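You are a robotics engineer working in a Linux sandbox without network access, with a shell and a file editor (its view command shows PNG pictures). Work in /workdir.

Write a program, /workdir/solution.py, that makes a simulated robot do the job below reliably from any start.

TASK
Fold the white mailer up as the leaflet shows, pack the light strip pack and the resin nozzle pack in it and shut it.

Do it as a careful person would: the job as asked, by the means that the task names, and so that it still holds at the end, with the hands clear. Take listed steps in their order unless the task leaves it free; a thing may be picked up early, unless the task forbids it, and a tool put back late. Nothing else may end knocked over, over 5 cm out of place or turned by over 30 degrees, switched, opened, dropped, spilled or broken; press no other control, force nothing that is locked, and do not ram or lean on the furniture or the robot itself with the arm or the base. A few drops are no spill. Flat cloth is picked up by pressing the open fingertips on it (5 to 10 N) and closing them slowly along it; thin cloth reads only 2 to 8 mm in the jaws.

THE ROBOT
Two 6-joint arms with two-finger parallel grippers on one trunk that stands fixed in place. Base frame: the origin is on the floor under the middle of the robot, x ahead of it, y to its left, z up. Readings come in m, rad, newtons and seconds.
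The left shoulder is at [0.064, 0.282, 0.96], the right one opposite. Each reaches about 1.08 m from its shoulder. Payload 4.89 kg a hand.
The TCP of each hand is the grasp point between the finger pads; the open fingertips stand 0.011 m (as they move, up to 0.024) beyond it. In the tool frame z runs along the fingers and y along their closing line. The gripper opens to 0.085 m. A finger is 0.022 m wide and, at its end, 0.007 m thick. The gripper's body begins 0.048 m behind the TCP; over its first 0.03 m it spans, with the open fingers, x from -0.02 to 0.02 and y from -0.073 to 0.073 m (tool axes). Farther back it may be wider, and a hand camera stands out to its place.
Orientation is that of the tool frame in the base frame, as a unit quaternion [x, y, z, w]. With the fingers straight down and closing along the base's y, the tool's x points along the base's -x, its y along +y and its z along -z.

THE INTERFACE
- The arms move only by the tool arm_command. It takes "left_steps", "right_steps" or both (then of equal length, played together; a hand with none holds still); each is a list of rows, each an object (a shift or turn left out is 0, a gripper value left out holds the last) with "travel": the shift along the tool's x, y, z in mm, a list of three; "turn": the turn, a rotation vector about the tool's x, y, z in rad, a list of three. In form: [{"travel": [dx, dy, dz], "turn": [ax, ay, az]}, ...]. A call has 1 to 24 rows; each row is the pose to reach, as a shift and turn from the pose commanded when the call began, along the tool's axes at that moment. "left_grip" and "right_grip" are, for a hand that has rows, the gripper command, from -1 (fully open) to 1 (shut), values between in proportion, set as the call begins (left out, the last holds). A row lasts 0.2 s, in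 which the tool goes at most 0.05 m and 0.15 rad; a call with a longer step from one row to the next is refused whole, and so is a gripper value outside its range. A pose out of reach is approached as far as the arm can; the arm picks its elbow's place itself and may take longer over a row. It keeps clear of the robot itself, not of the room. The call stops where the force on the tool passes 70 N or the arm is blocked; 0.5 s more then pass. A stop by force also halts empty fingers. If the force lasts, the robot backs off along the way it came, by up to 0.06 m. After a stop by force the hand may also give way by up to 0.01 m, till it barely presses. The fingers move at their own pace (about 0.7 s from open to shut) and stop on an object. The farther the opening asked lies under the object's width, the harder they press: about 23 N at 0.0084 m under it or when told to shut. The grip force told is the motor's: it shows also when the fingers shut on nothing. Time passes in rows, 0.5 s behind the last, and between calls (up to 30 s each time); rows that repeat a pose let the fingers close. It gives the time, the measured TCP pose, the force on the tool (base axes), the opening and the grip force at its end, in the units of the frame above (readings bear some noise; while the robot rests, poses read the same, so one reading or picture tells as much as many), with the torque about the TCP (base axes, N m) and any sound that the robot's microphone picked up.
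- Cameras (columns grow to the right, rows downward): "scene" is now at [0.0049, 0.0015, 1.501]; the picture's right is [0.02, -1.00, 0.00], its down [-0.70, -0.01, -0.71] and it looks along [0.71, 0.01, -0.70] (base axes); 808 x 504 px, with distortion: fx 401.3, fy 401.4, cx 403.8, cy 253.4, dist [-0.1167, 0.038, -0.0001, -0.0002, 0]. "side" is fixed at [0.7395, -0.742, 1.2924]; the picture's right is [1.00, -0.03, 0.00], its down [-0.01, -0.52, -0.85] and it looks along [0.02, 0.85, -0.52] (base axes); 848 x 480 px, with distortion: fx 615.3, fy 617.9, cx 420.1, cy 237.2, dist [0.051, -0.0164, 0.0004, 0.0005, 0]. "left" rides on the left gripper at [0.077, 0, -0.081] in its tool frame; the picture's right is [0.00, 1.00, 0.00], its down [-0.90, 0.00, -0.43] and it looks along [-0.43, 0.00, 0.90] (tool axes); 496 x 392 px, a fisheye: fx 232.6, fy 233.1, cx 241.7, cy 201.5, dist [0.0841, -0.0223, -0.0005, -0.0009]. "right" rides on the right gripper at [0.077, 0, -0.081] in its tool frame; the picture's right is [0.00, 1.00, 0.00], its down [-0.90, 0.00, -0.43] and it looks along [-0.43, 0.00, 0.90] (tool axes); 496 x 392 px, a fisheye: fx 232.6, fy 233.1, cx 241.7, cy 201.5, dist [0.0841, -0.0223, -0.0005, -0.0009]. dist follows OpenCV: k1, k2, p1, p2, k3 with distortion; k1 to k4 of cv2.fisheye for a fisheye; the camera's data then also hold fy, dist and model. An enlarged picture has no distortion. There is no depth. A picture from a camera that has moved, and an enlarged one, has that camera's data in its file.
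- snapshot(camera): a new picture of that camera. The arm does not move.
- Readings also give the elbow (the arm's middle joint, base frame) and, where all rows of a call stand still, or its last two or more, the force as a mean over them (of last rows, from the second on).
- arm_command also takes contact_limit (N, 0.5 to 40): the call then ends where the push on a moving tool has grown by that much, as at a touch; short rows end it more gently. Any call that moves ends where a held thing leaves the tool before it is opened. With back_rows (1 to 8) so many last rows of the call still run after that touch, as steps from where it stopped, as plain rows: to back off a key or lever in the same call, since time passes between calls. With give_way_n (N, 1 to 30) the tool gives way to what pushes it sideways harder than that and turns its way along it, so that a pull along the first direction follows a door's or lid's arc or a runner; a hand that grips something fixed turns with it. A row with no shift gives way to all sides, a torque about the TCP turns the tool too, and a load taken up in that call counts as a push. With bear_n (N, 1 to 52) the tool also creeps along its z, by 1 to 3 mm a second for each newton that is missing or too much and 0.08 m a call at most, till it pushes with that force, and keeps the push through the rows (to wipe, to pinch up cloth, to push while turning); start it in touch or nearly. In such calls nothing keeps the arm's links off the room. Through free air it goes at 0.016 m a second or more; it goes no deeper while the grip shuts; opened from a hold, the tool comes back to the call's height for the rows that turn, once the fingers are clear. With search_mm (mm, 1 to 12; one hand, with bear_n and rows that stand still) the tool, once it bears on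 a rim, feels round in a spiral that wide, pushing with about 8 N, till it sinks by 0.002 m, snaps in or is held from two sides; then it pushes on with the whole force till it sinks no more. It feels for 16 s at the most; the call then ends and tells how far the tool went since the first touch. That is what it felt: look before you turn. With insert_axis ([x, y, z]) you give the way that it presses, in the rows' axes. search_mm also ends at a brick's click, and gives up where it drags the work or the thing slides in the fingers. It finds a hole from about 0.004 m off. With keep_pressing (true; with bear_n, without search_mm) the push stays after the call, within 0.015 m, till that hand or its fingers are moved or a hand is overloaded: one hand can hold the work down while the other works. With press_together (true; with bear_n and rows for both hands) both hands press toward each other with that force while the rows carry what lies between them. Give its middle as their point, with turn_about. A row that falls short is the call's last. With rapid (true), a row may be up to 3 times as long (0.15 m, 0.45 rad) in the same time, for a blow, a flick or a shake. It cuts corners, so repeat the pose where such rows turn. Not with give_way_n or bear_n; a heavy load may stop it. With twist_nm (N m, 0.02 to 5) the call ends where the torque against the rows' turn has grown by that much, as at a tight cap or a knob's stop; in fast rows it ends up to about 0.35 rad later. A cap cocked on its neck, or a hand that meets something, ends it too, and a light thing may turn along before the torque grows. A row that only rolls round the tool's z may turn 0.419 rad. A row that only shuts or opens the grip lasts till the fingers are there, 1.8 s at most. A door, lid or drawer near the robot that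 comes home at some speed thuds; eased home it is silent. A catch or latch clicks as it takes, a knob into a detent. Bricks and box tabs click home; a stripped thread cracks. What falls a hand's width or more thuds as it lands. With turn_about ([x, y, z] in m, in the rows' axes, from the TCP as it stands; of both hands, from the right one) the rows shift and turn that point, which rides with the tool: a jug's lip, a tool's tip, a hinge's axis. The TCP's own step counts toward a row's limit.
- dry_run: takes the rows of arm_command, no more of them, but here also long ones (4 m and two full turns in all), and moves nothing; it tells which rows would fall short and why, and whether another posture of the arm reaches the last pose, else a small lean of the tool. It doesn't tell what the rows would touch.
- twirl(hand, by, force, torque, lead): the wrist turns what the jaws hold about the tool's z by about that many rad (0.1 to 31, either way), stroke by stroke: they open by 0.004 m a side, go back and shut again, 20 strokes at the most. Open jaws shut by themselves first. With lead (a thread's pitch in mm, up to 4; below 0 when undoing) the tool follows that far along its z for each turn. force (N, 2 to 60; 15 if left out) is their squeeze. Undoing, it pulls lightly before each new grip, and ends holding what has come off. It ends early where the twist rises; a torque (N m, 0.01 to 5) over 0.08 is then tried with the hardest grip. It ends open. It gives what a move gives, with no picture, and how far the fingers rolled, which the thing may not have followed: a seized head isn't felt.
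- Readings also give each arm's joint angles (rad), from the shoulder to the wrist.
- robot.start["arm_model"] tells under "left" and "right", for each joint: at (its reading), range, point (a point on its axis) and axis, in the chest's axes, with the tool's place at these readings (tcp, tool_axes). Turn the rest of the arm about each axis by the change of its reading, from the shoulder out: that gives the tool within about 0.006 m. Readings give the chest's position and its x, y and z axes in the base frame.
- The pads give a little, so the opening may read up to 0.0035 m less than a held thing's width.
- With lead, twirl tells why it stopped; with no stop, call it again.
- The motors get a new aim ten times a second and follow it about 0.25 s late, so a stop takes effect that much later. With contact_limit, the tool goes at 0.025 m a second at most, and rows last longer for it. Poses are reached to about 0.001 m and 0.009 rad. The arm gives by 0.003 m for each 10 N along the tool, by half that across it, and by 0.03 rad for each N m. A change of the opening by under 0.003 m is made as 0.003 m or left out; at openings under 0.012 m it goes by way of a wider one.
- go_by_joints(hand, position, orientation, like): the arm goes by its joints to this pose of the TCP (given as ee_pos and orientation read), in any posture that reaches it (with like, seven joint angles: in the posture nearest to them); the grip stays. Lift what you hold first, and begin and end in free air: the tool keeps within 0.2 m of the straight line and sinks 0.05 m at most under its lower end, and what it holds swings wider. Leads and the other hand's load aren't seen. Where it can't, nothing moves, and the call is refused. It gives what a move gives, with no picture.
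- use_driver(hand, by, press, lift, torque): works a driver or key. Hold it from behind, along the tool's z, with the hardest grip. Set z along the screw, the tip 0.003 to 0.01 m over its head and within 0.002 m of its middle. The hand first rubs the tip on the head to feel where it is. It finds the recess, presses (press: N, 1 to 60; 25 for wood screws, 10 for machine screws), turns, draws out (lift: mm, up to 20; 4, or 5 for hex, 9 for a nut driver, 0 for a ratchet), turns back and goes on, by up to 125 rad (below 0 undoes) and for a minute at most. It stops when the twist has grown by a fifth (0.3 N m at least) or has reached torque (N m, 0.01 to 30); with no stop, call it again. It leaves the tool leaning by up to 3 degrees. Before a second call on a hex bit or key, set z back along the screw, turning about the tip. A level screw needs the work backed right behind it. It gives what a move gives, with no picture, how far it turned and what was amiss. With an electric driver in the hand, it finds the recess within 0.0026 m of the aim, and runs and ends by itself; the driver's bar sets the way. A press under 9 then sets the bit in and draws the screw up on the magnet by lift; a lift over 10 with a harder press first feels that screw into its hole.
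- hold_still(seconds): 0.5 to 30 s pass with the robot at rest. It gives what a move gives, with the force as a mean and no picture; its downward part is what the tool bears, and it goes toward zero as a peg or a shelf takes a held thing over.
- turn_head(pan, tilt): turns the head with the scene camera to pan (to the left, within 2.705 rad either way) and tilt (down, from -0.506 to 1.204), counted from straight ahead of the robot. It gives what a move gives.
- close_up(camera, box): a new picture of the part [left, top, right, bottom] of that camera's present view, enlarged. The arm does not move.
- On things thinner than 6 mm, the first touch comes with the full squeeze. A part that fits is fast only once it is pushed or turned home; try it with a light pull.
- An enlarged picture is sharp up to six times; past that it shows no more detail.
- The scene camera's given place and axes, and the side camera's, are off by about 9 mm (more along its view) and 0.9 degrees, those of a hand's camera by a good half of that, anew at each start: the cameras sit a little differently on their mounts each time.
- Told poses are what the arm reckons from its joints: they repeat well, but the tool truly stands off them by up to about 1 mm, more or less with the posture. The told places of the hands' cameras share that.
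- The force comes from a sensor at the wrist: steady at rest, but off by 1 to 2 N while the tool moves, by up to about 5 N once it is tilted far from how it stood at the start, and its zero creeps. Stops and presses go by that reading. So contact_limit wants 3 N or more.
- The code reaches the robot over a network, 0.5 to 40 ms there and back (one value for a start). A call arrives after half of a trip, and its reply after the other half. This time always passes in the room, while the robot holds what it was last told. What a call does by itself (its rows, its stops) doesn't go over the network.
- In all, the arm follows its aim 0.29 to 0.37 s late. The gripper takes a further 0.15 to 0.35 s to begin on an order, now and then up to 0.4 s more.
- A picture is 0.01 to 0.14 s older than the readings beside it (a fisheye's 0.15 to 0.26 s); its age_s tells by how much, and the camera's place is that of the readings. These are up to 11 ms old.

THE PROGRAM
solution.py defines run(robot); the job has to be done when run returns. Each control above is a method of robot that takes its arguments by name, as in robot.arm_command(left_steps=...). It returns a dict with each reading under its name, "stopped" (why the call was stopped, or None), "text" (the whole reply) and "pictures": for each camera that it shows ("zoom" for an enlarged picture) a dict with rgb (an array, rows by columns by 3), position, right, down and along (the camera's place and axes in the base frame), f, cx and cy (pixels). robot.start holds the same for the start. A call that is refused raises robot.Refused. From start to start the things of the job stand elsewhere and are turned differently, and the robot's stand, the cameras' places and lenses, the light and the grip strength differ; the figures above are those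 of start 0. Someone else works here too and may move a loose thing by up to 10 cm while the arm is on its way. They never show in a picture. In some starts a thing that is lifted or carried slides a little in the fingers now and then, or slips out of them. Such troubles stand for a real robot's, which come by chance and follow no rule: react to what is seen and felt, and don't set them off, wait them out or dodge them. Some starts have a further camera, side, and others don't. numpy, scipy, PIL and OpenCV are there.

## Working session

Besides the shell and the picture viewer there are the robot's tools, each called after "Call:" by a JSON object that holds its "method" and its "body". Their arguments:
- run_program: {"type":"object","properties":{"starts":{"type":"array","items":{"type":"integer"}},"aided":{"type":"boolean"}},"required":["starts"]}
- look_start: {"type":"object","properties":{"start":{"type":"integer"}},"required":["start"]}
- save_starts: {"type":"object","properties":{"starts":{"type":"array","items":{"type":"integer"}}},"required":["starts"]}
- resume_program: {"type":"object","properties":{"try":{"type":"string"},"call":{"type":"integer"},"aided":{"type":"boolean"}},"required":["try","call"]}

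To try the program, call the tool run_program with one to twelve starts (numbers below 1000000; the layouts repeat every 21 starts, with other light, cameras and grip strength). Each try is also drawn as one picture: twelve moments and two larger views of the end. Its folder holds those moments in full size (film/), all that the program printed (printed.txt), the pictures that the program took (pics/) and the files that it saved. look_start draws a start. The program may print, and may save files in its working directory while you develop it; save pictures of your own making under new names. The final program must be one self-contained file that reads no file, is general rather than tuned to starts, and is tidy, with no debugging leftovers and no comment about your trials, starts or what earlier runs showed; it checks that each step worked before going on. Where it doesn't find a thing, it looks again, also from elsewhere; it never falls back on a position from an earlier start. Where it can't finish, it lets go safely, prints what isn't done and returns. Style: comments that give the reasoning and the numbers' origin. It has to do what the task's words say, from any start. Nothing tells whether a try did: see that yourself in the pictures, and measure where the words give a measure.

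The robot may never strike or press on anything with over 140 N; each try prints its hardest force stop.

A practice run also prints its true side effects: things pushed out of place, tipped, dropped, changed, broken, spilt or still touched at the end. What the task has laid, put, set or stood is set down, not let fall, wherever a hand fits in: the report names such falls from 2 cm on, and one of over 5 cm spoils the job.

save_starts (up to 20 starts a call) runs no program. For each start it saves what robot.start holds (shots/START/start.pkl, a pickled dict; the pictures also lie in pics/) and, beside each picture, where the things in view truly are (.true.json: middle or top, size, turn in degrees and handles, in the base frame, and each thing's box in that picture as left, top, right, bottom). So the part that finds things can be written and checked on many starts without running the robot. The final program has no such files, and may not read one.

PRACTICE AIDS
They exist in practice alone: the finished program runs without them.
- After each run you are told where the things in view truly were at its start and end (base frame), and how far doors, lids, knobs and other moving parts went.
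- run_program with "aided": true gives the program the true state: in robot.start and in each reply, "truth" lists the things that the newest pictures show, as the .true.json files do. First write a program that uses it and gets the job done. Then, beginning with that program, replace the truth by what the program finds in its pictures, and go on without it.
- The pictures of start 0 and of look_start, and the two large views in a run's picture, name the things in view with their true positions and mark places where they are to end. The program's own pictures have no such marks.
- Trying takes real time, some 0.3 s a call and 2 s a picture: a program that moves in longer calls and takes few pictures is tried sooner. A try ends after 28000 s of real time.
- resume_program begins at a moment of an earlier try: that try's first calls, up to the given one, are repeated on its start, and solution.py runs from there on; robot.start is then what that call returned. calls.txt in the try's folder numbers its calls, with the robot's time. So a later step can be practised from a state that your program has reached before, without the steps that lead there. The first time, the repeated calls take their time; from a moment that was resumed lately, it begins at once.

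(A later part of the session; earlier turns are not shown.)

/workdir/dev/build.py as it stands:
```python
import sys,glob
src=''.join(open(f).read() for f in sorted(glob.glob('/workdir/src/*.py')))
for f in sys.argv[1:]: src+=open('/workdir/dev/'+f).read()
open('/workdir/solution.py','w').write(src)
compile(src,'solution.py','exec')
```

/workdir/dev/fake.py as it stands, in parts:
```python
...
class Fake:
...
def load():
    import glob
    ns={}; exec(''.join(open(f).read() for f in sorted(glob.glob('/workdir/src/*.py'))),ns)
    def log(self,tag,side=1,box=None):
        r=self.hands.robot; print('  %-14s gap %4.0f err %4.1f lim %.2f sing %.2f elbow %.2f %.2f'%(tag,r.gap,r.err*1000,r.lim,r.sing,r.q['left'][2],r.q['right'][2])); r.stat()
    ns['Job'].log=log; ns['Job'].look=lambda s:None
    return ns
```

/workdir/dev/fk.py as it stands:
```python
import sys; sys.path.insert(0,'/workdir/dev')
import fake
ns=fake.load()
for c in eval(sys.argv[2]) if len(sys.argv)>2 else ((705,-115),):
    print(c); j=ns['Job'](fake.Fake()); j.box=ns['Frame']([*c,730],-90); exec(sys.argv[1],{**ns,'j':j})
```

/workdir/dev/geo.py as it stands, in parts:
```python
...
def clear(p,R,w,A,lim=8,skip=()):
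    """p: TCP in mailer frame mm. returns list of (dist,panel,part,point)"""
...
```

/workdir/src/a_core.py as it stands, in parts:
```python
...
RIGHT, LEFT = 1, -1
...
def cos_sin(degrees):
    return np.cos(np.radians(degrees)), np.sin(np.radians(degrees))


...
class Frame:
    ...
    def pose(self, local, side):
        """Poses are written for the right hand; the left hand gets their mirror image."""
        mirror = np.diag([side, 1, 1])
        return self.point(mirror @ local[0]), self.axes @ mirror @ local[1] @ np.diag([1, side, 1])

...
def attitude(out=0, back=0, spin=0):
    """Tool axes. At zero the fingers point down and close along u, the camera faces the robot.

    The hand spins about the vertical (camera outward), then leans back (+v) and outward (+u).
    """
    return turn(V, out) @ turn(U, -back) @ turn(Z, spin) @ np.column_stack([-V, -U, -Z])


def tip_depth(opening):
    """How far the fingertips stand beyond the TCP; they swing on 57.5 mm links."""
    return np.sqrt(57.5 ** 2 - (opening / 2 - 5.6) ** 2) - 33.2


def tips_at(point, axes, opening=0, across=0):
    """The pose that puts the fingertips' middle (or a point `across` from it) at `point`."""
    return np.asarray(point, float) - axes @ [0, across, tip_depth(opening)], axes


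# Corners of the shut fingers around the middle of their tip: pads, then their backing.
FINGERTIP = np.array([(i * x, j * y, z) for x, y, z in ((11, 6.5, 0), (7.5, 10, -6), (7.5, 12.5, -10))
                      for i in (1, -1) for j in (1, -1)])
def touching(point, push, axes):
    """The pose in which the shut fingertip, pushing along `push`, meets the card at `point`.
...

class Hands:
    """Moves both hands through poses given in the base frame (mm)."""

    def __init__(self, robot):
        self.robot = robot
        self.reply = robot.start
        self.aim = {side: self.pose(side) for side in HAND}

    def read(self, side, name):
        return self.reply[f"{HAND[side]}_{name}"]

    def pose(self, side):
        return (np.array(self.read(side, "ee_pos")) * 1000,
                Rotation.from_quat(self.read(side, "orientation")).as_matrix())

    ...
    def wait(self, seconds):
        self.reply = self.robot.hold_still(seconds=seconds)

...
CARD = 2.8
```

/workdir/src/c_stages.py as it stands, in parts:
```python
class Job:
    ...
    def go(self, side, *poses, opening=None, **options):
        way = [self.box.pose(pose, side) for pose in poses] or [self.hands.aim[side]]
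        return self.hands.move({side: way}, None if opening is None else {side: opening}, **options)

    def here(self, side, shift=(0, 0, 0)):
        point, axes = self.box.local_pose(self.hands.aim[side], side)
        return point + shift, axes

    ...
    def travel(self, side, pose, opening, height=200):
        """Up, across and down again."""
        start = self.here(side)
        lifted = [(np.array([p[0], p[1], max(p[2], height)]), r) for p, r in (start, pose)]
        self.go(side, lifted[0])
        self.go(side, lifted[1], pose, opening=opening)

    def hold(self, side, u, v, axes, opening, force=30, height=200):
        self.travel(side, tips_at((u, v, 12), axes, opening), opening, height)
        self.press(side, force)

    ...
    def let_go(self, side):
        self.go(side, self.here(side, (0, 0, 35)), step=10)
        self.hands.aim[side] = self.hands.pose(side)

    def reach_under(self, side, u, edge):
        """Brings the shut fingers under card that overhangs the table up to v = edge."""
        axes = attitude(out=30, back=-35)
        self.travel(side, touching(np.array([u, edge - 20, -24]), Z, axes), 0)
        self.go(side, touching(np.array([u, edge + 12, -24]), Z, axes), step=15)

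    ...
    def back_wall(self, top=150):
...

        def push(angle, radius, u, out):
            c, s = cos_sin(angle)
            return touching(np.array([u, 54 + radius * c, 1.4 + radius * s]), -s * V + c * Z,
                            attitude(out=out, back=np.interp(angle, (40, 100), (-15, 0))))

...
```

```bash
cd /workdir && cat > dev/chk.py <<'E'
import sys; sys.path.insert(0,'/workdir/dev')
import fake, geo, numpy as np
globals().update(fake.load())
np.set_printoptions(precision=0,suppress=True)
def show(tag,pose,w,A,lim=8,skip=()):
    c=geo.clear(pose[0],pose[1],w,A,lim,skip)
    print(tag,' '.join(f'{n}/{part}:{d:.0f}' for d,n,part,p in c))
E
cat > /tmp/c1.py <<'E'
exec(open('/workdir/dev/chk.py').read())
def push(angle):
    c,s=cos_sin(angle); r=np.interp(angle,(30,95,130),(150,130,70))
    return touching(np.array([50,54+r*c,1.4+r*s]),-s*V+c*Z,attitude(out=np.interp(angle,(110,145),(58,35)),back=np.interp(angle,(30,90),(-10,10))))
for a in (20,30,45,60,75,90,100,110,120,130,140,148):
    show(a,push(a),0,dict(front=85,back=a),10)
print('ears')
def ear(angle,end):
    c,s=cos_sin(angle); r=np.interp(angle,(100,150),(42,38))
    if end<0: axes=attitude(out=np.interp(angle,(0,90,150),(15,20,10)),back=np.interp(angle,(0,90,150),(-12,-5,5)))
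    else: axes=attitude(out=np.interp(angle,(30,90,150),(45,35,15)),back=np.interp(angle,(0,60,150),(8,-5,-18)))
    p,R=touching(np.array([84.8+r*c,end*(54-r*s),10]),-s*U-end*c*V,axes)
    low=(p+R@[0,0,24]+FINGERTIP@R.T)[:,2].min()
    return p+Z*(6-low),R
for end,n in ((-1,'Rfe'),(1,'Rbe')):
  for a in (-20,0,20,40,60,90,110,130,145,155):
    show(f'{n} {a}',ear(a,end),0,{'front':88,'back':88,'Rfe':90,n:a},6,skip=('base','Rout'))
E
python3 /tmp/c1.py
```

```text
20 Rwing/follower-:-1 lid/backing+:-1 tuck/pad+:0 lid/follower+:5 tuck/follower+:8
30 Rwing/link-:-1 lid/pad+:-1 tuck/backing+:-1 lid/follower+:3 tuck/follower+:7
45 Rwing/coupler-:-1 lid/backing+:-1 tuck/backing+:-0 lid/follower+:0 tuck/follower+:4
60 Rwing/coupler-:-1 lid/backing+:-1 lid/follower+:-0 tuck/follower+:1
75 Rwing/follower-:-1 lid/pad+:-1 lid/follower+:0 tuck/coupler+:1
90 lid/pad+:-0 Rwing/link-:0 lid/link+:1 tuck/coupler+:4
100 lid/pad-:-0 Rwing/link-:4 lid/link+:6
110 lid/pad-:-0 Rwing/coupler-:6 lid/link-:9
120 lid/pad-:-0 Rwing/coupler-:9
130 lid/pad-:-0 back/pad-:7
140 lid/pad-:0 back/pad-:6
148 lid/pad-:0 back/pad-:5
ears
Rfe -20 Rfe/pad-:-0 Rfe/link+:3 table/pad-:6
Rfe 0 Rfe/pad+:-0 Rfe/link+:6 table/pad-:6
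Rfe 20 Rfe/pad+:-0 table/pad-:6
Rfe 40 Rfe/pad+:-0 table/pad-:6
Rfe 60 Rfe/backing+:-0 Rfe/coupler+:6 table/pad-:6
Rfe 90 Rfe/backing+:-0 Rfe/follower+:2 table/pad-:6
Rfe 110 Rfe/backing+:0 Rfe/follower+:2 table/pad-:6
Rfe 130 Rfe/backing+:0 Rfe/link+:1 table/pad-:6
Rfe 145 Rfe/link+:-0 table/pad-:6
Rfe 155 Rfe/link+:-0 table/pad-:6
Rbe -20 Rbe/pad+:-1 table/pad-:6
Rbe 0 Rbe/pad+:-1 table/pad-:6
Rbe 20 Rbe/pad+:-0 table/pad-:6
Rbe 40 Rbe/pad+:-0 table/pad-:6
Rbe 60 Rbe/pad+:-0 table/pad-:6
Rbe 90 Rbe/pad+:-0 table/pad-:6
Rbe 110 Rfe/pad+:-1 Rfe/link+:-1 Rbe/pad+:0 table/pad-:6
Rbe 130 Rfe/link-:-1 Rbe/pad+:0 table/pad-:6
Rbe 145 Rfe/link-:-1 Rbe/pad+:0 table/pad-:6
Rbe 155 Rbe/pad+:0 Rfe/link-:4 table/pad-:6
```

```bash
cat > /tmp/c1.py <<'E'
exec(open('/workdir/dev/chk.py').read())
def push(angle):
    c,s=cos_sin(angle); r=np.interp(angle,(45,85,130),(180,145,70))
    return touching(np.array([50,54+r*c,1.4+r*s]),-s*V+c*Z,attitude(out=np.interp(angle,(110,145),(58,35)),back=np.interp(angle,(30,70,100),(-10,22,10))))
for a in (20,30,45,60,70,80,90,100):
    show(a,push(a),0,dict(front=85,back=a),10)
print('ears')
def ear(angle,end):
    c,s=cos_sin(angle); r=np.interp(angle,(70,110),(42,36))
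    if end<0: axes=attitude(out=np.interp(angle,(0,90,140),(15,25,20)),back=np.interp(angle,(0,90,140),(-15,-5,8)))
    else: axes=attitude(out=np.interp(angle,(30,90,140),(42,32,20)),back=np.interp(angle,(0,90,140),(12,0,-10)))
    p,R=touching(np.array([84.8+r*c,end*(54-r*s),10]),-s*U-end*c*V,axes)
    low=(p+R@[0,0,24]+FINGERTIP@R.T)[:,2].min()
    return p+Z*(6-low),R
for end,n in ((1,'Rbe'),(-1,'Rfe')):
  for a in (-20,0,20,40,60,90,100,110,120,130,145):
    show(f'{n} {a}',ear(a,end),0,{'front':88,'back':88,'Rbe':80,n:a},9,skip=('base','Rout'))
E
python3 /tmp/c1.py | sed 's/table.pad.:6//'
```

```text
20 tuck/backing+:-1 lid/link-:6 tuck/follower+:8 Rwing/link-:8
30 tuck/pad+:-1 lid/link-:6 tuck/follower+:7
45 tuck/pad+:-1 tuck/follower+:5 lid/pad+:9
60 tuck/backing+:-1 lid/pad+:-0 tuck/follower+:3
70 lid/pad+:0 tuck/pad+:3 tuck/follower+:3
80 lid/pad+:-0 tuck/coupler+:3 Rwing/pad-:8 Rwing/link-:8 lid/link+:10
90 lid/pad+:-0 Rwing/link-:3 lid/link+:3 tuck/link+:6
100 lid/pad-:0 Rwing/link-:4 lid/link+:6
ears
Rbe -20 Rbe/pad-:-1  Rbe/follower+:8
Rbe 0 Rbe/pad+:-1 
Rbe 20 Rbe/pad+:-0  Rtop/backing-:9
Rbe 40 Rbe/pad+:-0 Rwing/coupler+:3 
Rbe 60 Rbe/pad+:-0  Rwing/coupler+:7
Rbe 90 Rbe/pad+:-0  Rbe/coupler+:8
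Rbe 100 Rbe/pad+:0 Rwing/box:0  Rbe/coupler+:8
Rbe 110 Rwing/box:-1 Rbe/pad+:0  Rbe/follower+:8
Rbe 120 Rbe/pad+:0 Rwing/box:0  Rbe/follower+:8
Rbe 130 Rbe/pad+:0 Rwing/box:1  Rbe/follower+:9
Rbe 145 Rwing/box:-1 Rbe/pad+:0  Rbe/link+:7
Rfe -20 Rfe/pad-:-0 Rfe/link+:5 
Rfe 0 Rfe/pad+:-0  Rfe/link+:7
Rfe 20 Rfe/pad+:-0 
Rfe 40 Rfe/pad+:-0 
Rfe 60 Rfe/pad+:-0  Rfe/follower+:8
Rfe 90 Rfe/backing+:-0 Rfe/coupler+:4  Rbe/pad+:8
Rfe 100 Rfe/backing+:0 Rfe/follower+:4 Rbe/link+:5 
Rfe 110 Rfe/backing+:0 Rbe/link+:3 Rfe/follower+:4 
Rfe 120 Rfe/pad+:0 Rbe/link-:1 Rfe/follower+:5 
Rfe 130 Rfe/pad+:0 Rbe/link-:2  Rfe/follower+:6 Rwing/box:6
Rfe 145 Rfe/pad+:0 Rbe/link-:6 Rwing/box:6 Rfe/link+:6 
```

```bash
cd /workdir && python3 - <<'E'
s=open('src/a_core.py').read()
old=s[s.index('# Corners of the shut'):s.index('class Hands')]
new='''def fingertip(opening):
    """Corners of the pad and its backing, measured from the middle between the fingertips.

    Shut, both fingers count as one; open, only the inboard finger does the work.
    """
    half = np.array([(i * x, opening / 2 + y, z) for i in (1, -1)
                     for x, y, z in ((11, 0, 0), (11, 6.5, 0), (7.5, 10, -6), (7.5, 12.5, -10))])
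    return half if opening else np.vstack([half, half * [1, -1, 1]])


def touching(point, push, axes, opening=0):
    """The pose in which the fingertip, pushing along `push`, meets the card at `point`.

    `point` lies in the card's mid-plane. The leading corners are averaged softly, so that
    the pose does not jump where one corner takes over from another.
    """
    corners = fingertip(opening) @ axes.T
    lead = corners @ push
    weights = np.exp((lead - lead.max()) / 2)
    contact = weights @ corners / weights.sum()
    return tips_at(point - contact - push * (lead.max() - contact @ push + CARD / 2), axes, opening)


'''
s=s.replace(old,new)
open('src/a_core.py','w').write(s)
s=open('src/c_stages.py').read()
a=s.index("        def push(angle, radius, u, out):")
s=s[:a]+'''        def push(angle, u=50):
            c, s = cos_sin(angle)
            radius = np.interp(angle, (45, 85, 130), (180, 145, 70))
            return touching(np.array([u, 54 + radius * c, 1.4 + radius * s]), -s * V + c * Z,
                            attitude(out=np.interp(angle, (110, 145), (58, 35)),
                                     back=np.interp(angle, (30, 70, 100), (-10, 22, 10))))

        self.travel(RIGHT, push(18, 130), 0)
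        self.go(RIGHT, push(18), step=20)
        self.go(RIGHT, *[push(a) for a in np.linspace(18, 130, 20)], step=12, still=2)
        self.log('back 130', RIGHT)
        self.go(RIGHT, *[push(a) for a in np.linspace(130, top, 4)], step=4, still=3)
        self.log('back over', RIGHT)
        self.hands.wait(12)
        self.go(RIGHT, *[push(a) for a in np.linspace(top, 72, 14)], step=15)
        self.log('back rests', RIGHT)
        self.go(RIGHT, self.here(RIGHT, (120, 0, 20)))

    # ---- step 3

    def ear(self, side, end, top=140):
        def push(angle):
            c, s = cos_sin(angle)
            radius = np.interp(angle, (70, 110), (42, 36))
            if end < 0:
                axes = attitude(out=np.interp(angle, (0, 90, 140), (15, 25, 20)),
                                back=np.interp(angle, (0, 90, 140), (-15, -5, 5)))
            else:
                axes = attitude(out=np.interp(angle, (40, 90, 140), (45, 32, 20)),
                                back=np.interp(angle, (0, 40, 90, 140), (12, 8, -7, -17)))
            point, axes = touching(np.array([84.8 + radius * c, end * (54 - radius * s), 10]),
                                   -s * U - end * c * V, axes)
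            lowest = (point + axes @ [0, 0, tip_depth(0)] + fingertip(0) @ axes.T)[:, 2].min()
            return point + Z * (6 - lowest), axes

        start = push(-40)
        self.travel(side, (start[0] + [50, 0, 30], start[1]), 0, height=130)
        self.go(side, start, step=20)
        self.go(side, *[push(a) for a in np.linspace(-40, 40, 6)], step=6)
        self.log('ear 40', side)
        self.go(side, *[push(a) for a in np.linspace(40, 90, 5)], step=6)
        self.log('ear 90', side)
        self.go(side, *[push(a) for a in np.linspace(90, top, 6)], step=5, still=3)
        self.hands.wait(5)
        self.log('ear over', side)
        self.go(side, *[push(a) for a in np.linspace(top, 60, 8)], step=8)
        self.go(side, self.here(side, (50, 0, 40)))
        self.log('ear rests', side)

    # ---- steps 4 and 5

    def raise_side(self, side):
        def push(angle):
            c, s = cos_sin(angle)
            return touching(np.array([88.2 + 90 * c, np.interp(angle, (20, 60), (-38, -25)), 1.4 + 90 * s]),
                            -s * U + c * Z, attitude(out=30, back=-35))

        self.reach_under(side, 178, -50)
        self.go(side, *[push(a) for a in np.linspace(0, 50, 6)], step=10)
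        self.log('side 50', side)
        self.go(side, *[push(a) for a in np.linspace(50, 93, 6)], step=6, still=10)
        self.log('side up', side)
        self.go(side, *[push(a) for a in np.linspace(93, 35, 6)], step=15)
        self.go(side, self.here(side, (40, -50, 0)))
        self.log('side rests', side)

    def roll_side(self, side, opening=40):
        def push(angle):
            """`angle` counts on from the outer wall's 90 degrees through both top creases."""
            outer, roll = min(angle, 90), max(angle - 90, 0)
            place = np.array([88.2, -8, 1.4])
            for length, slope in ((58.9, outer), (7, outer + roll / 2),
                                  (np.interp(roll, (0, 90, 120, 135), (36, 30, 35, 44)), outer + roll)):
                c, s = cos_sin(slope)
                place = place + length * np.array([c, 0, s])
            out = np.interp(angle, (40, 90, 135, 180, 210, 225), (58, 50, 40, 25, 15, 8))
            return touching(place, -s * U + c * Z, attitude(out=out), opening)

        start = push(30)
        self.travel(side, (start[0] + [45, 0, 20], start[1]), opening, height=170)
        self.go(side, start, step=20)
        for a, b in ((30, 90), (90, 135), (135, 180), (180, 210), (210, 225)):
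            self.go(side, *[push(a) for a in np.linspace(a, b, 5)], step=7, still=2)
            self.log('roll %d' % b, side)
        self.let_go(-side)
        self.go(-side, self.here(-side, (0, 0, 60)), self.here(-side, (100, -20, 140)))
        self.log('holder off', side)
        self.go(side, tips_at((89.6 - opening / 2, -8, 14), attitude(), opening), step=4, still=2)
        self.log('down', side)
        self.go(side, tips_at((84.7, -8, 12), attitude()), opening=0, step=4, still=6)
        self.log('pinched', side); print(self.hands.reply['text'][-300:])
        self.go(side, opening=25, still=4)
        self.log('opened', side)
        self.go(side, self.here(side, (0, 0, 90)), step=15)
        self.log('side done', side)
'''
open('src/c_stages.py','w').write(s)
E
cat > dev/m5.py <<'E'

def run(robot):
    j=Job(robot); j.look()
    j.back_wall(149); j.look()
    j.ear(RIGHT,1); j.ear(RIGHT,-1)
    j.let_go(LEFT); j.go(LEFT,j.here(LEFT,(30,0,100)))
    j.hold(RIGHT, 182, 12, attitude(out=5, spin=90), 50, force=25, height=130); j.look()
    j.ear(LEFT,1); j.ear(LEFT,-1)
    j.let_go(RIGHT); j.go(RIGHT,j.here(RIGHT,(30,0,100)))
    j.log('ears done')
E
python3 dev/fk.py "j.ear(1,1); j.ear(1,-1); j.hold(-1,50,-8,attitude(out=12,spin=90),20); j.raise_side(1); j.roll_side(1)" "((705,-115),(705,50),(600,-115))" | awk '{ if ($0 ~ /^\(/ || $(NF-9)<60 || $(NF-7)>0.5|| $(NF-5)<0.3) print }'; python3 dev/build.py aid.py m5.py; grep -n "snapshot" runs/020_start18/calls.txt
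```

```text
(705, -115)
  roll 210       gap   52 err  0.0 lim 1.16 sing 0.91 elbow 1.27 1.67
  roll 225       gap   38 err  0.0 lim 1.19 sing 0.97 elbow 1.27 1.64
  holder off     gap   36 err  0.1 lim 1.04 sing 0.98 elbow 1.42 1.64
1:1 0.1 s snapshot
10:10 15.4 s snapshot
12:12 15.5 s snapshot
20:20 25.0 s snapshot
21:21 25.0 s snapshot
31:31 49.2 s snapshot
44:44 69.7 s snapshot
56:56 102.9 s snapshot
65:65 117.5 s snapshotawk: cmd. line:1: (FILENAME=- FNR=21) fatal: attempt to access field -9
```

Call:
{"method": "resume_program", "body": {"try": "020_start18", "call": 56, "aided": true}}

```text
start 18: the program ran to its end; ended at 272 s after 88 calls; force stops 0; side effects: none; picture: runs/021_start18/film.png
truly, at the start (base frame, m): white mailer middle [0.736, -0.046, 0.731], turned -88.0 degrees; light strip pack middle [0.85, -0.219, 0.738], turned 156.0 degrees; white mailer inside top [0.74, -0.046, 0.733], turned -88.0 degrees; resin nozzle pack middle [0.882, -0.322, 0.738], turned 66.0 degrees; white mailer left front ear middle [0.649, 0.059, 0.731], turned to -0.0 degrees (shut 90.0, open 0.0); white mailer left wall top middle [0.73, 0.105, 0.731], turned to 0.0 degrees (shut 90.0, open 0.0); white mailer left inner wall middle [0.728, 0.137, 0.731], turned to 0.0 degrees (shut 90.0, open 0.0); white mailer left outer wall middle [0.731, 0.072, 0.731], turned to -0.0 degrees (shut 90.0, open 0.0); white mailer front wall middle [0.652, -0.049, 0.731], turned to 0.0 degrees (shut 90.0, open 0.0); white mailer right inner wall middle [0.743, -0.229, 0.731], turned to 0.0 degrees (shut 90.0, open 0.0); white mailer right wall top middle [0.742, -0.197, 0.731], turned to 0.0 degrees (shut 90.0, open 0.0); white mailer left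 back ear middle [0.813, 0.066, 0.731], turned to 0.0 degrees (shut 90.0, open 0.0); white mailer right front ear middle [0.658, -0.158, 0.731], turned to -0.0 degrees (shut 90.0, open 0.0); white mailer right outer wall middle [0.74, -0.164, 0.731], turned to -0.0 degrees (shut 90.0, open 0.0); white mailer back wall middle [0.819, -0.043, 0.731], turned to -0.0 degrees (shut 90.0, open 0.0); white mailer right back ear middle [0.822, -0.151, 0.731], turned to 0.0 degrees (shut 90.0, open 0.0)
truly, at the end (base frame, m): white mailer middle [0.613, -0.031, 0.732], turned -91.0 degrees; light strip pack middle [0.85, -0.219, 0.738], turned 156.0 degrees; white mailer inside top [0.617, -0.031, 0.733], turned -91.0 degrees; resin nozzle pack middle [0.882, -0.322, 0.738], turned 66.0 degrees; white mailer left inner wall middle [0.615, 0.152, 0.732], turned to 0.2 degrees (shut 90.0, open 0.0); white mailer left wall top middle [0.614, 0.12, 0.732], turned to -0.2 degrees (shut 90.0, open 0.0); white mailer left front ear middle [0.579, 0.058, 0.763], turned to 81.3 degrees (shut 90.0, open 0.0); white mailer left outer wall middle [0.614, 0.087, 0.732], turned to 0.0 degrees (shut 90.0, open 0.0); white mailer left back ear middle [0.648, 0.058, 0.762], turned to 79.1 degrees (shut 90.0, open 0.0); white mailer left lid wing middle [0.681, 0.067, 0.843], turned to 0.2 degrees (shut 90.0, open 0.0); white mailer right lid wing middle [0.679, -0.13, 0.843], turned to 0.0 degrees (shut 90.0, open 0.0); white mailer right inner wall middle [0.611, -0.214, 0.731], turned to 0.1 degrees (shut 90.0, open 0.0); white mailer right wall top middle [0.612, -0.182, 0.732], turned to -0.1 degrees (shut 90.0, open 0.0); white mailer front wall middle [0.555, -0.03, 0.76], turned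 to 81.8 degrees (shut 90.0, open 0.0); white mailer right back ear middle [0.647, -0.121, 0.762], turned to 78.6 degrees (shut 90.0, open 0.0); white mailer right front ear middle [0.578, -0.119, 0.763], turned to 80.5 degrees (shut 90.0, open 0.0)
truly, parts that move: white mailer left front ear turns from 90 (shut) to 0 (open) degrees: -0 at the start, -16.8 to 138.8 on the way, 81.3 at the end; white mailer left wall top turns from 90 (shut) to 0 (open) degrees: 0 at the start, -0.2 to 0 on the way, -0.2 at the end; white mailer left inner wall turns from 90 (shut) to 0 (open) degrees: 0 at the start, 0 to 0.2 on the way, 0.2 at the end; white mailer left outer wall turns from 90 (shut) to 0 (open) degrees: -0 at the start, -0 to 1.4 on the way, 0 at the end; white mailer front wall turns from 90 (shut) to 0 (open) degrees: 0 at the start, 0 to 142.3 on the way, 81.8 at the end; white mailer right inner wall turns from 90 (shut) to 0 (open) degrees: 0 at the start, 0 to 0.1 on the way, 0.1 at the end; white mailer right wall top turns from 90 (shut) to 0 (open) degrees: 0 at the start, -0.1 to 0 on the way, -0.1 at the end; white mailer left back ear turns from 90 (shut) to 0 (open) degrees: 0 at the start, -20.1 to 135.4 on the way, 79.1 at the end
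] 0 t0 lid=3 back=129 Lfe=-6 Rfe=-6
back over: tip [44.8  6.7 43.4] e [0.2 0.9 2.7] F [ 0.   4.  11.6] w0.0 box [ 0 -1  1] 0 t0 Rbe=-12 back=143 lid=10 Lbe=-12 Rfe=-6 front=85 Lfe=-6
back rests: tip [ 47.2 112.3 143.7] e [-0.7 -2.1  0.3] F [ 0.4 -1.7  3.4] w0.0 box [ 0 -1  2] 0 t0 Lbe=-8 lid=2 Lfe=-6 Rbe=-8 back=86 front=85
ear 40: tip [121.2  39.2  11.4] e [ 0.3 -0.4 -0.1] F [ 0.7 -0.2  2. ] w0.0 box [0 0 2] 0 t0 Rbe=39 Lbe=-8 Lfe=-6 Rfe=-6
ear 90: tip [93.4 17.2 10.2] e [ 0.8 -1.1 -0.3] F [ 2.1 -3.1  1.5] w0.0 box [0 0 2] 0 t0 Rbe=89 Rfe=-6 Lbe=-8 Lfe=-6 back=88
ear over: tip [64.1 18.7 11. ] e [ 0.4 -1.1 -0.2] F [ 1.9 -2.3  0.1] w0.0 box [0 1 2] 0 t0 Rbe=135 Rfe=-6 back=84 Lbe=-8 front=85 Lfe=-6
ear rests: tip [162.3  28.1  50.3] e [ 0.2 -1.  -0.1] F [ 0.9 -3.5  1.6] w0.0 box [0 1 2] 0 t0 Lbe=-8 Rbe=79 Lfe=-6 Rfe=-6
ear 40: tip [124.9 -39.   10. ] e [ 0.8 -0.8 -0. ] F [ 2.  -3.3 -0.2] w0.0 box [0 1 2] 0 t0 Rfe=38 Lbe=-8 Rbe=79 Lfe=-6 front=85
ear 90: tip [ 94.2 -13.3   9. ] e [ 0.5 -0.3 -0.6] F [ 2.1 -2.8  0.3] w0.0 box [0 1 2] 0 t0 Rfe=89 Rbe=79 Lbe=-8 Lfe=-6 front=86
ear over: tip [ 65.4 -19.9   8.4] e [ 0.7 -0.7 -0.6] F [ 1.7 -0.6  1.4] w0.0 box [0 1 2] 0 t0 Rfe=138 Rbe=79 front=81 Lbe=-8 Lfe=-6 back=82
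ear rests: tip [164.4 -27.7  49.4] e [ 0.4 -1.  -0.5] F [ 0.6 -1.7  0.1] w0.0 box [0 1 2] 0 t0 Lbe=-8 Rfe=80 Lfe=-6 Rbe=79
ear 40: tip [121.1  38.6  12.1] e [ 0.4 -1.   0.5] F [2.8 1.7 0.4] w0.0 box [0 0 2] 0 t0 Lbe=40 Rbe=79 Lfe=-6 Rfe=80
ear 90: tip [92.3 17.4  9.7] e [-0.2 -0.7 -0.9] F [2.3 0.3 1.2] w0.0 box [0 0 2] 0 t0 Lbe=91 Lfe=-6 Rbe=79 Rfe=80 back=88
ear over: tip [63.9 18.3 10.4] e [ 0.4 -1.3 -0.8] F [ 0.9 -0.1  0.8] w0.0 box [0 0 2] 0 t0 Lbe=135 Lfe=-6 back=84 Rbe=79 front=81 Rfe=80
ear rests: tip [161.9  28.1  49.6] e [-0.1 -0.8 -0.9] F [1.3 0.1 0.4] w0.0 box [0 0 2] 0 t0 Lbe=79 Rbe=79 Rfe=80 Lfe=-6
ear 40: tip [124.3 -39.   10. ] e [ 0.3 -0.7 -0. ] F [ 0.7 -1.5  0.3] w0.0 box [0 1 2] 0 t0 Lfe=37 Lbe=79 Rbe=79 Rfe=80 front=85
ear 90: tip [ 94.  -13.7   9.5] e [ 0.4 -0.7 -0.1] F [ 2.1 -0.4  0.2] w0.0 box [0 1 2] 0 t0 Lfe=91 Lbe=79 Rbe=79 Rfe=80 front=86
ear over: tip [ 65.4 -19.4   9.5] e [ 1.  -0.2  0.4] F [ 2.   0.8 -0.1] w0.0 box [0 1 2] 0 t0 Lfe=139 Lbe=79 front=82 Rbe=79 back=83 Rfe=80
ear rests: tip [164.  -27.2  49.5] e [ 0.2 -0.4 -0.4] F [0.2 0.1 0.6] w0.0 box [0 1 2] 0 t0 Lfe=81 Rbe=79 Rfe=80 Lbe=79
ears done: tip [212.4  11.  137.1] e [ 0.2  0.1 -0.5] F [-0.2 -1.3  0.1] w50.1 box [0 1 2] -1 t0 Lfe=81 Lbe=79 Rbe=79 front=82 Rfe=80
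```

```bash
cd /workdir; tail -3 runs/021_start18/calls.txt; cat > dev/m6.py <<'E'

def run(robot):
    j=Job(robot); j.look()
    for side in (RIGHT,LEFT):
        j.hold(-side,50,-8,attitude(out=12,spin=90),20,force=20,height=150); j.look()
        j.raise_side(side); j.look()
        j.roll_side(side); j.look()
        j.go(side,j.here(side,(100,0,60)))
E
sed -i "s/print(self.hands.reply\['text'\]\[-300:\])/pass/" src/c_stages.py
python3 dev/build.py aid.py m6.py
```

```text
142 270.5 s arm_command
143 271.8 s arm_command
144 271.8 s close_up
```

Call:
{"method": "resume_program", "body": {"try": "021_start18", "call": 144, "aided": true}}

```text
start 18: the program crashed; ended at 351 s after 52 calls; force stops 0; side effects: mailer is still touched; mailer right side is still touched; mailer right inner is still touched; mailer flap is still touched; picture: runs/022_start18/film.png
truly, at the start (base frame, m): white mailer middle [0.736, -0.046, 0.731], turned -88.0 degrees; light strip pack middle [0.85, -0.219, 0.738], turned 156.0 degrees; white mailer inside top [0.74, -0.046, 0.733], turned -88.0 degrees; resin nozzle pack middle [0.882, -0.322, 0.738], turned 66.0 degrees; white mailer left front ear middle [0.649, 0.059, 0.731], turned to -0.0 degrees (shut 90.0, open 0.0); white mailer left wall top middle [0.73, 0.105, 0.731], turned to 0.0 degrees (shut 90.0, open 0.0); white mailer left inner wall middle [0.728, 0.137, 0.731], turned to 0.0 degrees (shut 90.0, open 0.0); white mailer left outer wall middle [0.731, 0.072, 0.731], turned to -0.0 degrees (shut 90.0, open 0.0); white mailer front wall middle [0.652, -0.049, 0.731], turned to 0.0 degrees (shut 90.0, open 0.0); white mailer right inner wall middle [0.743, -0.229, 0.731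], turned to 0.0 degrees (shut 90.0, open 0.0); white mailer right wall top middle [0.742, -0.197, 0.731], turned to 0.0 degrees (shut 90.0, open 0.0); white mailer left back ear middle [0.813, 0.066, 0.731], turned to 0.0 degrees (shut 90.0, open 0.0); white mailer right front ear middle [0.658, -0.158, 0.731], turned to -0.0 degrees (shut 90.0, open 0.0); white mailer right outer wall middle [0.74, -0.164, 0.731], turned to -0.0 degrees (shut 90.0, open 0.0); white mailer back wall middle [0.819, -0.043, 0.731], turned to -0.0 degrees (shut 90.0, open 0.0); white mailer right back ear middle [0.822, -0.151, 0.731], turned to 0.0 degrees (shut 90.0, open 0.0)
truly, at the end (base frame, m): white mailer middle [0.515, -0.096, 0.715], turned 8.0 degrees; light strip pack middle [0.85, -0.219, 0.738], turned 156.0 degrees; white mailer inside top [0.514, -0.092, 0.716], turned 8.0 degrees; resin nozzle pack middle [0.882, -0.322, 0.738], turned 66.0 degrees; white mailer right outer wall middle [0.594, -0.084, 0.763], turned to 89.4 degrees (shut 90.0, open 0.0); white mailer right inner wall middle [0.582, -0.086, 0.764], turned to 107.2 degrees (shut 90.0, open 0.0); white mailer right front ear middle [0.595, -0.12, 0.765], turned to 89.4 degrees (shut 90.0, open 0.0); white mailer tuck flap middle [0.469, -0.058, 0.898], turned to 1.8 degrees (shut 90.0, open 0.0); white mailer right wall top middle [0.585, -0.085, 0.793], turned to 62.3 degrees (shut 90.0, open 0.0); white mailer right back ear middle [0.588, -0.055, 0.759], turned to 89.5 degrees (shut 90.0, open 0.0); white mailer front wall middle [0.516, -0.154, 0.744], turned to 80.5 degrees (shut 90.0, open 0.0); white mailer back wall middle [0.502, -0.043, 0.742], turned to 91.0 degrees (shut 90.0, open 0.0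); white mailer right lid wing middle [0.58, -0.036, 0.844], turned to -0.8 degrees (shut 90.0, open 0.0); white mailer lid middle [0.485, -0.049, 0.822], turned to 5.1 degrees (shut 90.0, open 0.0); white mailer left lid wing middle [0.389, -0.062, 0.801], turned to 0.1 degrees (shut 90.0, open 0.0); white mailer left front ear middle [0.427, -0.143, 0.727], turned to 80.9 degrees (shut 90.0, open 0.0)
truly, parts that move: white mailer left front ear turns from 90 (shut) to 0 (open) degrees: -0 at the start, -5.6 to 138.8 on the way, 80.9 at the end; white mailer left wall top turns from 90 (shut) to 0 (open) degrees: 0 at the start, -0.2 to 0 on the way, 0 at the end; white mailer left inner wall turns from 90 (shut) to 0 (open) degrees: 0 at the start, 0 to 0.2 on the way, 0.2 at the end; white mailer left outer wall turns from 90 (shut) to 0 (open) degrees: -0 at the start, -0 to 1.1 on the way, 1.1 at the end; white mailer front wall turns from 90 (shut) to 0 (open) degrees: 0 at the start, 0 to 86.4 on the way, 80.5 at the end; white mailer right inner wall turns from 90 (shut) to 0 (open) degrees: 0 at the start, 0 to 112.5 on the way, 107.2 at the end; white mailer right wall top turns from 90 (shut) to 0 (open) degrees: 0 at the start, -0.1 to 69.7 on the way, 62.3 at the end; white mailer left back ear turns from 90 (shut) to 0 (open) degrees: 0 at the start, -20.1 to 135.4 on the way, 78.6 at the end
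80: tip [72.4 -7.2 58.8] e [-0.2  0.8  0.6] F [ 2.  -1.9  4.2] w40.0 box [0 0 1] 0 t0 Rtop=64 Rin=18 Lfe=81 Rout=91 Rfe=95 Lbe=79 Rbe=96 front=80 back=79
roll 210: tip [70.5 -7.1 43.6] e [-0.3  0.8  1. ] F [ 1.3 -1.7  3.7] w40.0 box [0 0 1] 0 t0 Rtop=70 Rin=44 Rout=91 Rfe=96 Lfe=81 Rbe=98 Lbe=79 front=80 back=79
roll 225: tip [69.6 -6.9 31.4] e [-0.1  1.   1.1] F [ 1.8 -0.9  4.8] w40.4 box [0 0 1] 0 t0 Rtop=69 Rin=61 Rout=91 Rfe=96 Lfe=81 Rbe=97 Lbe=79 front=80 back=79
holder off: tip [69.3 -7.1 30.7] e [-0.3  0.9  0.4] F [ 1.4 -1.2  3.2] w40.4 box [0 0 1] 0 t0 Rtop=70 Rin=63 Rout=91 Rfe=95 Rbe=96 front=80 back=79 lid=1 Lfe=81 Lbe=79
down: tip [69.6 -7.3 13.4] e [ 0.1  0.8 -0.7] F [ 0.  -0.2  1.4] w40.4 box [-1  0  2] 0 t0 Rin=79 Rout=89 Rtop=68 Rfe=90 Rbe=90 front=80 back=80 lid=1 Lfe=81 Lbe=79
pinched: tip [84.3 -7.8 11.9] e [-0.3  0.3  0.2] F [ 0.1 -0.2  2.9] w9.2 box [-1 -1  2] 0 t0 Rin=112 Rout=90 Rtop=67 Rfe=90 Rbe=90 front=81 back=80 lid=1 Lfe=81 Lbe=79
opened: tip [84.3 -7.8 12.4] e [-0.3  0.3  0.2] F [-0.5 -0.2  1.2] w25.6 box [ 7 -1  2] 0 t0 Rin=102 Rout=89 Rtop=60 Rfe=89 Rbe=89 front=81 back=81 lid=1 Lfe=81 Lbe=79
side done: tip [ 84.4  -8.2 101.4] e [-0.2 -0.2 -0.8] F [ 0.   0.3 -0.6] w25.6 box [ 12 -23  67] 5 t46 Rfe=89 Rin=101 Rout=89 Rtop=59 Rbe=89 front=80 back=80 Lfe=81 Lout=1
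Traceback (most recent call last):
  File "solution.py", line 413, in run
    j.raise_side(side); j.look()
    ~~~~~~~~~~~~^^^^^^
  File "solution.py", line 333, in raise_side
    self.reach_under(side, 178, -50)
    ~~~~~~~~~~~~~~~~^^^^^^^^^^^^^^^^
  File "solution.py", line 228, in reach_under
    self.travel(side, touching(np.array([u, edge - 20, -24]), Z, axes), 0)
    ~~~~~~~~~~~^^^^^^^^^^^^^^^^^^^^^^^^^^^^^^^^^^^^^^^^^^^^^^^^^^^^^^^^^^^
  File "solution.py", line 210, in travel
    self.go(side, lifted[1], pose, opening=opening)
    ~~~~~~~^^^^^^^^^^^^^^^^^^^^^^^^^^^^^^^^^^^^^^^^
  File "solution.py", line 195, in go
    return self.hands.move({side: way}, None if opening is None else {side: opening}, **options)
           ~~~~~~~~~~~~~~~^^^^^^^^^^^^^^^^^^^^^^^^^^^^^^^^^^^^^^^^^^^^^^^^^^^^^^^^^^^^^^^^^^^^^^
  File "solution.py", line 178, in move
    raise Trouble(f"a hand was stopped ({why})")
<run_path>.Trouble: a hand was stopped (out of reach)
```

```bash
cd /workdir; head -7 runs/022_start18/printed.txt | cut -c1-200; grep -i "click\|sound\|heard" runs/022_start18/calls.log | cut -c1-300; ls runs/022_start18/pics | grep png | tr '\n' ' '; cat > dev/sheet.py <<'E'
import sys,cv2,numpy as np
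out=sys.argv[1]; cols=int(sys.argv[2]); w=int(sys.argv[3]); ims=[]
for f in sys.argv[4:]:
    im=cv2.imread(f); im=cv2.resize(im,(w,int(im.shape[0]*w/im.shape[1])),interpolation=cv2.INTER_AREA); cv2.putText(im,f.split('/')[-1][:-4],(4,14),0,0.45,(0,255,255),1); ims.append(im)
h=max(i.shape[0] for i in ims); ims=[np.pad(i,((0,h-i.shape[0]),(0,0),(0,0))) for i in ims]
while len(ims)%cols: ims.append(np.zeros_like(ims[0]))
cv2.imwrite(out,np.vstack([np.hstack(ims[i:i+cols]) for i in range(0,len(ims),cols)]))
E
```

```text
side 50: tip [154.1 -25.5  55.3] e [ 0.2 -0.3  0.3] F [ 2.4 -2.2 -2.3] w0.0 box [0 3 1] 2 t0 Lfe=81 Rin=5 Lbe=79 Rtop=6 front=82 Rfe=80 back=82 Rout=48 Rbe=79
side up: tip [ 94.4 -16.4  87.3] e [ 0.3 -0.6 -0.2] F [ 3.2 -2.5 -1.6] w0.0 box [-1  4  1] 3 t0 Lfe=81 Rin=3 Lbe=79 Rtop=5 Rfe=90 front=80 Rout=90 back=80 Rbe=90
side rests: tip [208.4 -82.2  36. ] e [-0.1  0.   0.4] F [ 0.3 -2.2 -1.8] w0.0 box [-1  4  1] 3 t0 Lfe=81 Lbe=79 front=80 back=80 lid=1 Rin=1 Rtop=1 Rfe=80
roll 90: tip [106.4  -7.2  80.9] e [-0.2  0.9 -0.2] F [ 1.8 -2.   1.3] w40.0 box [0 0 1] 0 t0 Rin=2 Lfe=81 Rtop=3 Lbe=79 Rout=88 front=80 Rfe=89 Rbe=89 back=78
roll 135: tip [81.7 -7.1 76.3] e [-0.   0.9  0.5] F [ 2.7 -2.3  3.3] w40.0 box [0 0 1] 0 t0 Rin=13 Rtop=26 Lfe=81 Lbe=79 Rout=92 Rfe=99 front=80 Rbe=98 back=78
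roll 180: tip [72.4 -7.2 58.8] e [-0.2  0.8  0.6] F [ 2.  -1.9  4.2] w40.0 box [0 0 1] 0 t0 Rtop=64 Rin=18 Lfe=81 Rout=91 Rfe=95 Lbe=79 Rbe=96 front=80 back=79
roll 210: tip [70.5 -7.1 43.6] e [-0.3  0.8  1. ] F [ 1.3 -1.7  3.7] w40.0 box [0 0 1] 0 t0 Rtop=70 Rin=44 Rout=91 Rfe=96 Lfe=81 Rbe=98 Lbe=79 front=80 back=79
179_zoom.png 180_scene.png 185_scene.png 190_scene.png 191_zoom.png 194_zoom.png 197_zoom.png 198_scene.png 203_zoom.png 205_zoom.png 207_zoom.png 210_zoom.png 212_zoom.png 215_zoom.png 217_zoom.png 219_zoom.png 221_zoom.png 223_zoom.png 224_scene.png 230_scene.png 
```

```bash
cd /workdir/runs/022_start18/pics; python3 ../../../dev/sheet.py /tmp/s.png 2 700 194_zoom.png 205_zoom.png 212_zoom.png 221_zoom.png
```

```text
(no output)
```

View /tmp/s.png

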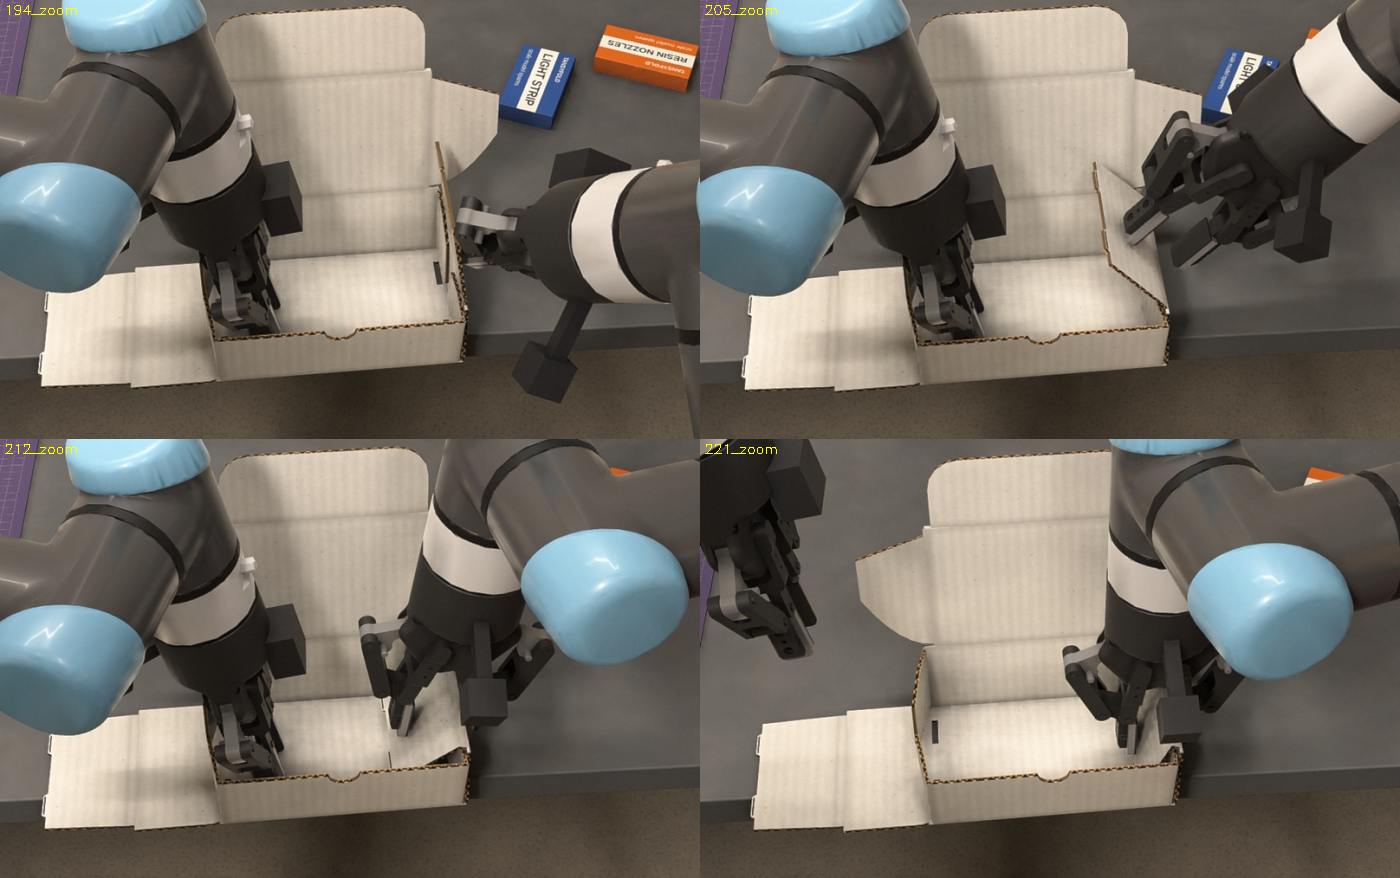

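```bash
cd /workdir; cat > dev/m7.py <<'E'

def run(robot):
    j=Job(robot); j.look(); s=RIGHT
    j.log('start')
    for k in range(4):
        j.go(s,j.here(s,(0,0,-3)),step=1.5,still=3); j.log('down')
    j.go(s,opening=40,still=5); j.log('open')
E
python3 dev/build.py aid.py m7.py
```

```text
(no output)
```

Call:
{"method": "resume_program", "body": {"try": "022_start18", "call": 219, "aided": true}}

```text
refused: call: 1 to 196 in that try
```

```bash
cd /workdir; sed 's/[a-z]* joints allow[^]]*]//' runs/023_start18/calls.log | cut -c1-250
```

```text
sed: can't read runs/023_start18/calls.log: No such file or directory
```

```bash
cd /workdir; tail -22 runs/022_start18/calls.txt | tr '\n' ';'; echo; sed 's/[a-z]* joints allow[^]]*]//' runs/022_start18/calls.log | cut -c1-150 | tail -12
```

```text
175 322.6 s arm_command;176 322.6 s close_up;177 324.1 s arm_command;178 326.0 s arm_command;179 326.0 s close_up;180 329.0 s arm_command;181 329.1 s close_up;182 331.8 s arm_command;183 331.8 s close_up;184 333.9 s arm_command;185 333.9 s close_up;186 336.0 s arm_command;187 336.1 s close_up;188 336.1 s snapshot;189 337.4 s arm_command;190 338.3 s arm_command;191 342.2 s arm_command;192 343.9 s arm_command;193 346.4 s arm_command;194 346.4 s snapshot;195 347.3 s arm_command;196 350.6 s arm_command;
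t=326.0 [-1] n=6 {} {} e=[[0.6, -0.0, 0.5]] | 
t=329.0 [1] n=7 {} {} e=[[0.8, -0.1, -0.7]] | 
t=331.8 [1] n=10 {1: 0} {} e=[[0.2, 0.3, 0.2]] | 
t=333.9 [1] n=5 {1: 25} {} e=[[0.2, 0.3, 0.2]] | 
t=336.0 [1] n=7 {} {} e=[[-0.2, 0.2, -0.8]] | 
t=337.4 [1] n=3 {} {} e=[[0.1, -0.3, -0.5]] | 
t=338.3 [1] n=1 {} {} e=[[0.2, -0.2, -0.3]] | 
t=342.2 [1] n=16 {1: 20} {} e=[[0.5, 0.3, 0.9]] | 
t=343.9 [1] n=7 {} {'contact_limit': 6} e=[[0.5, 0.3, 0.0]] |  stopped in row 6 (right hand): the force on the tool changed by as much as was asked; t
t=346.4 [1] n=9 {} {'bear_n': 20, 'keep_pressing': True} e=[[0.4, 0.4, 0.0]] | 
t=347.3 [-1] n=1 {} {} e=[[0.9, -0.2, 0.8]] | 
t=350.6 [-1] n=24 {-1: 0} {} e=[[0.0, 0.0, 0.0]] | left hand out of reach, approached as far as the arm can: row 13 (row 13: the arm would meet the ot
```

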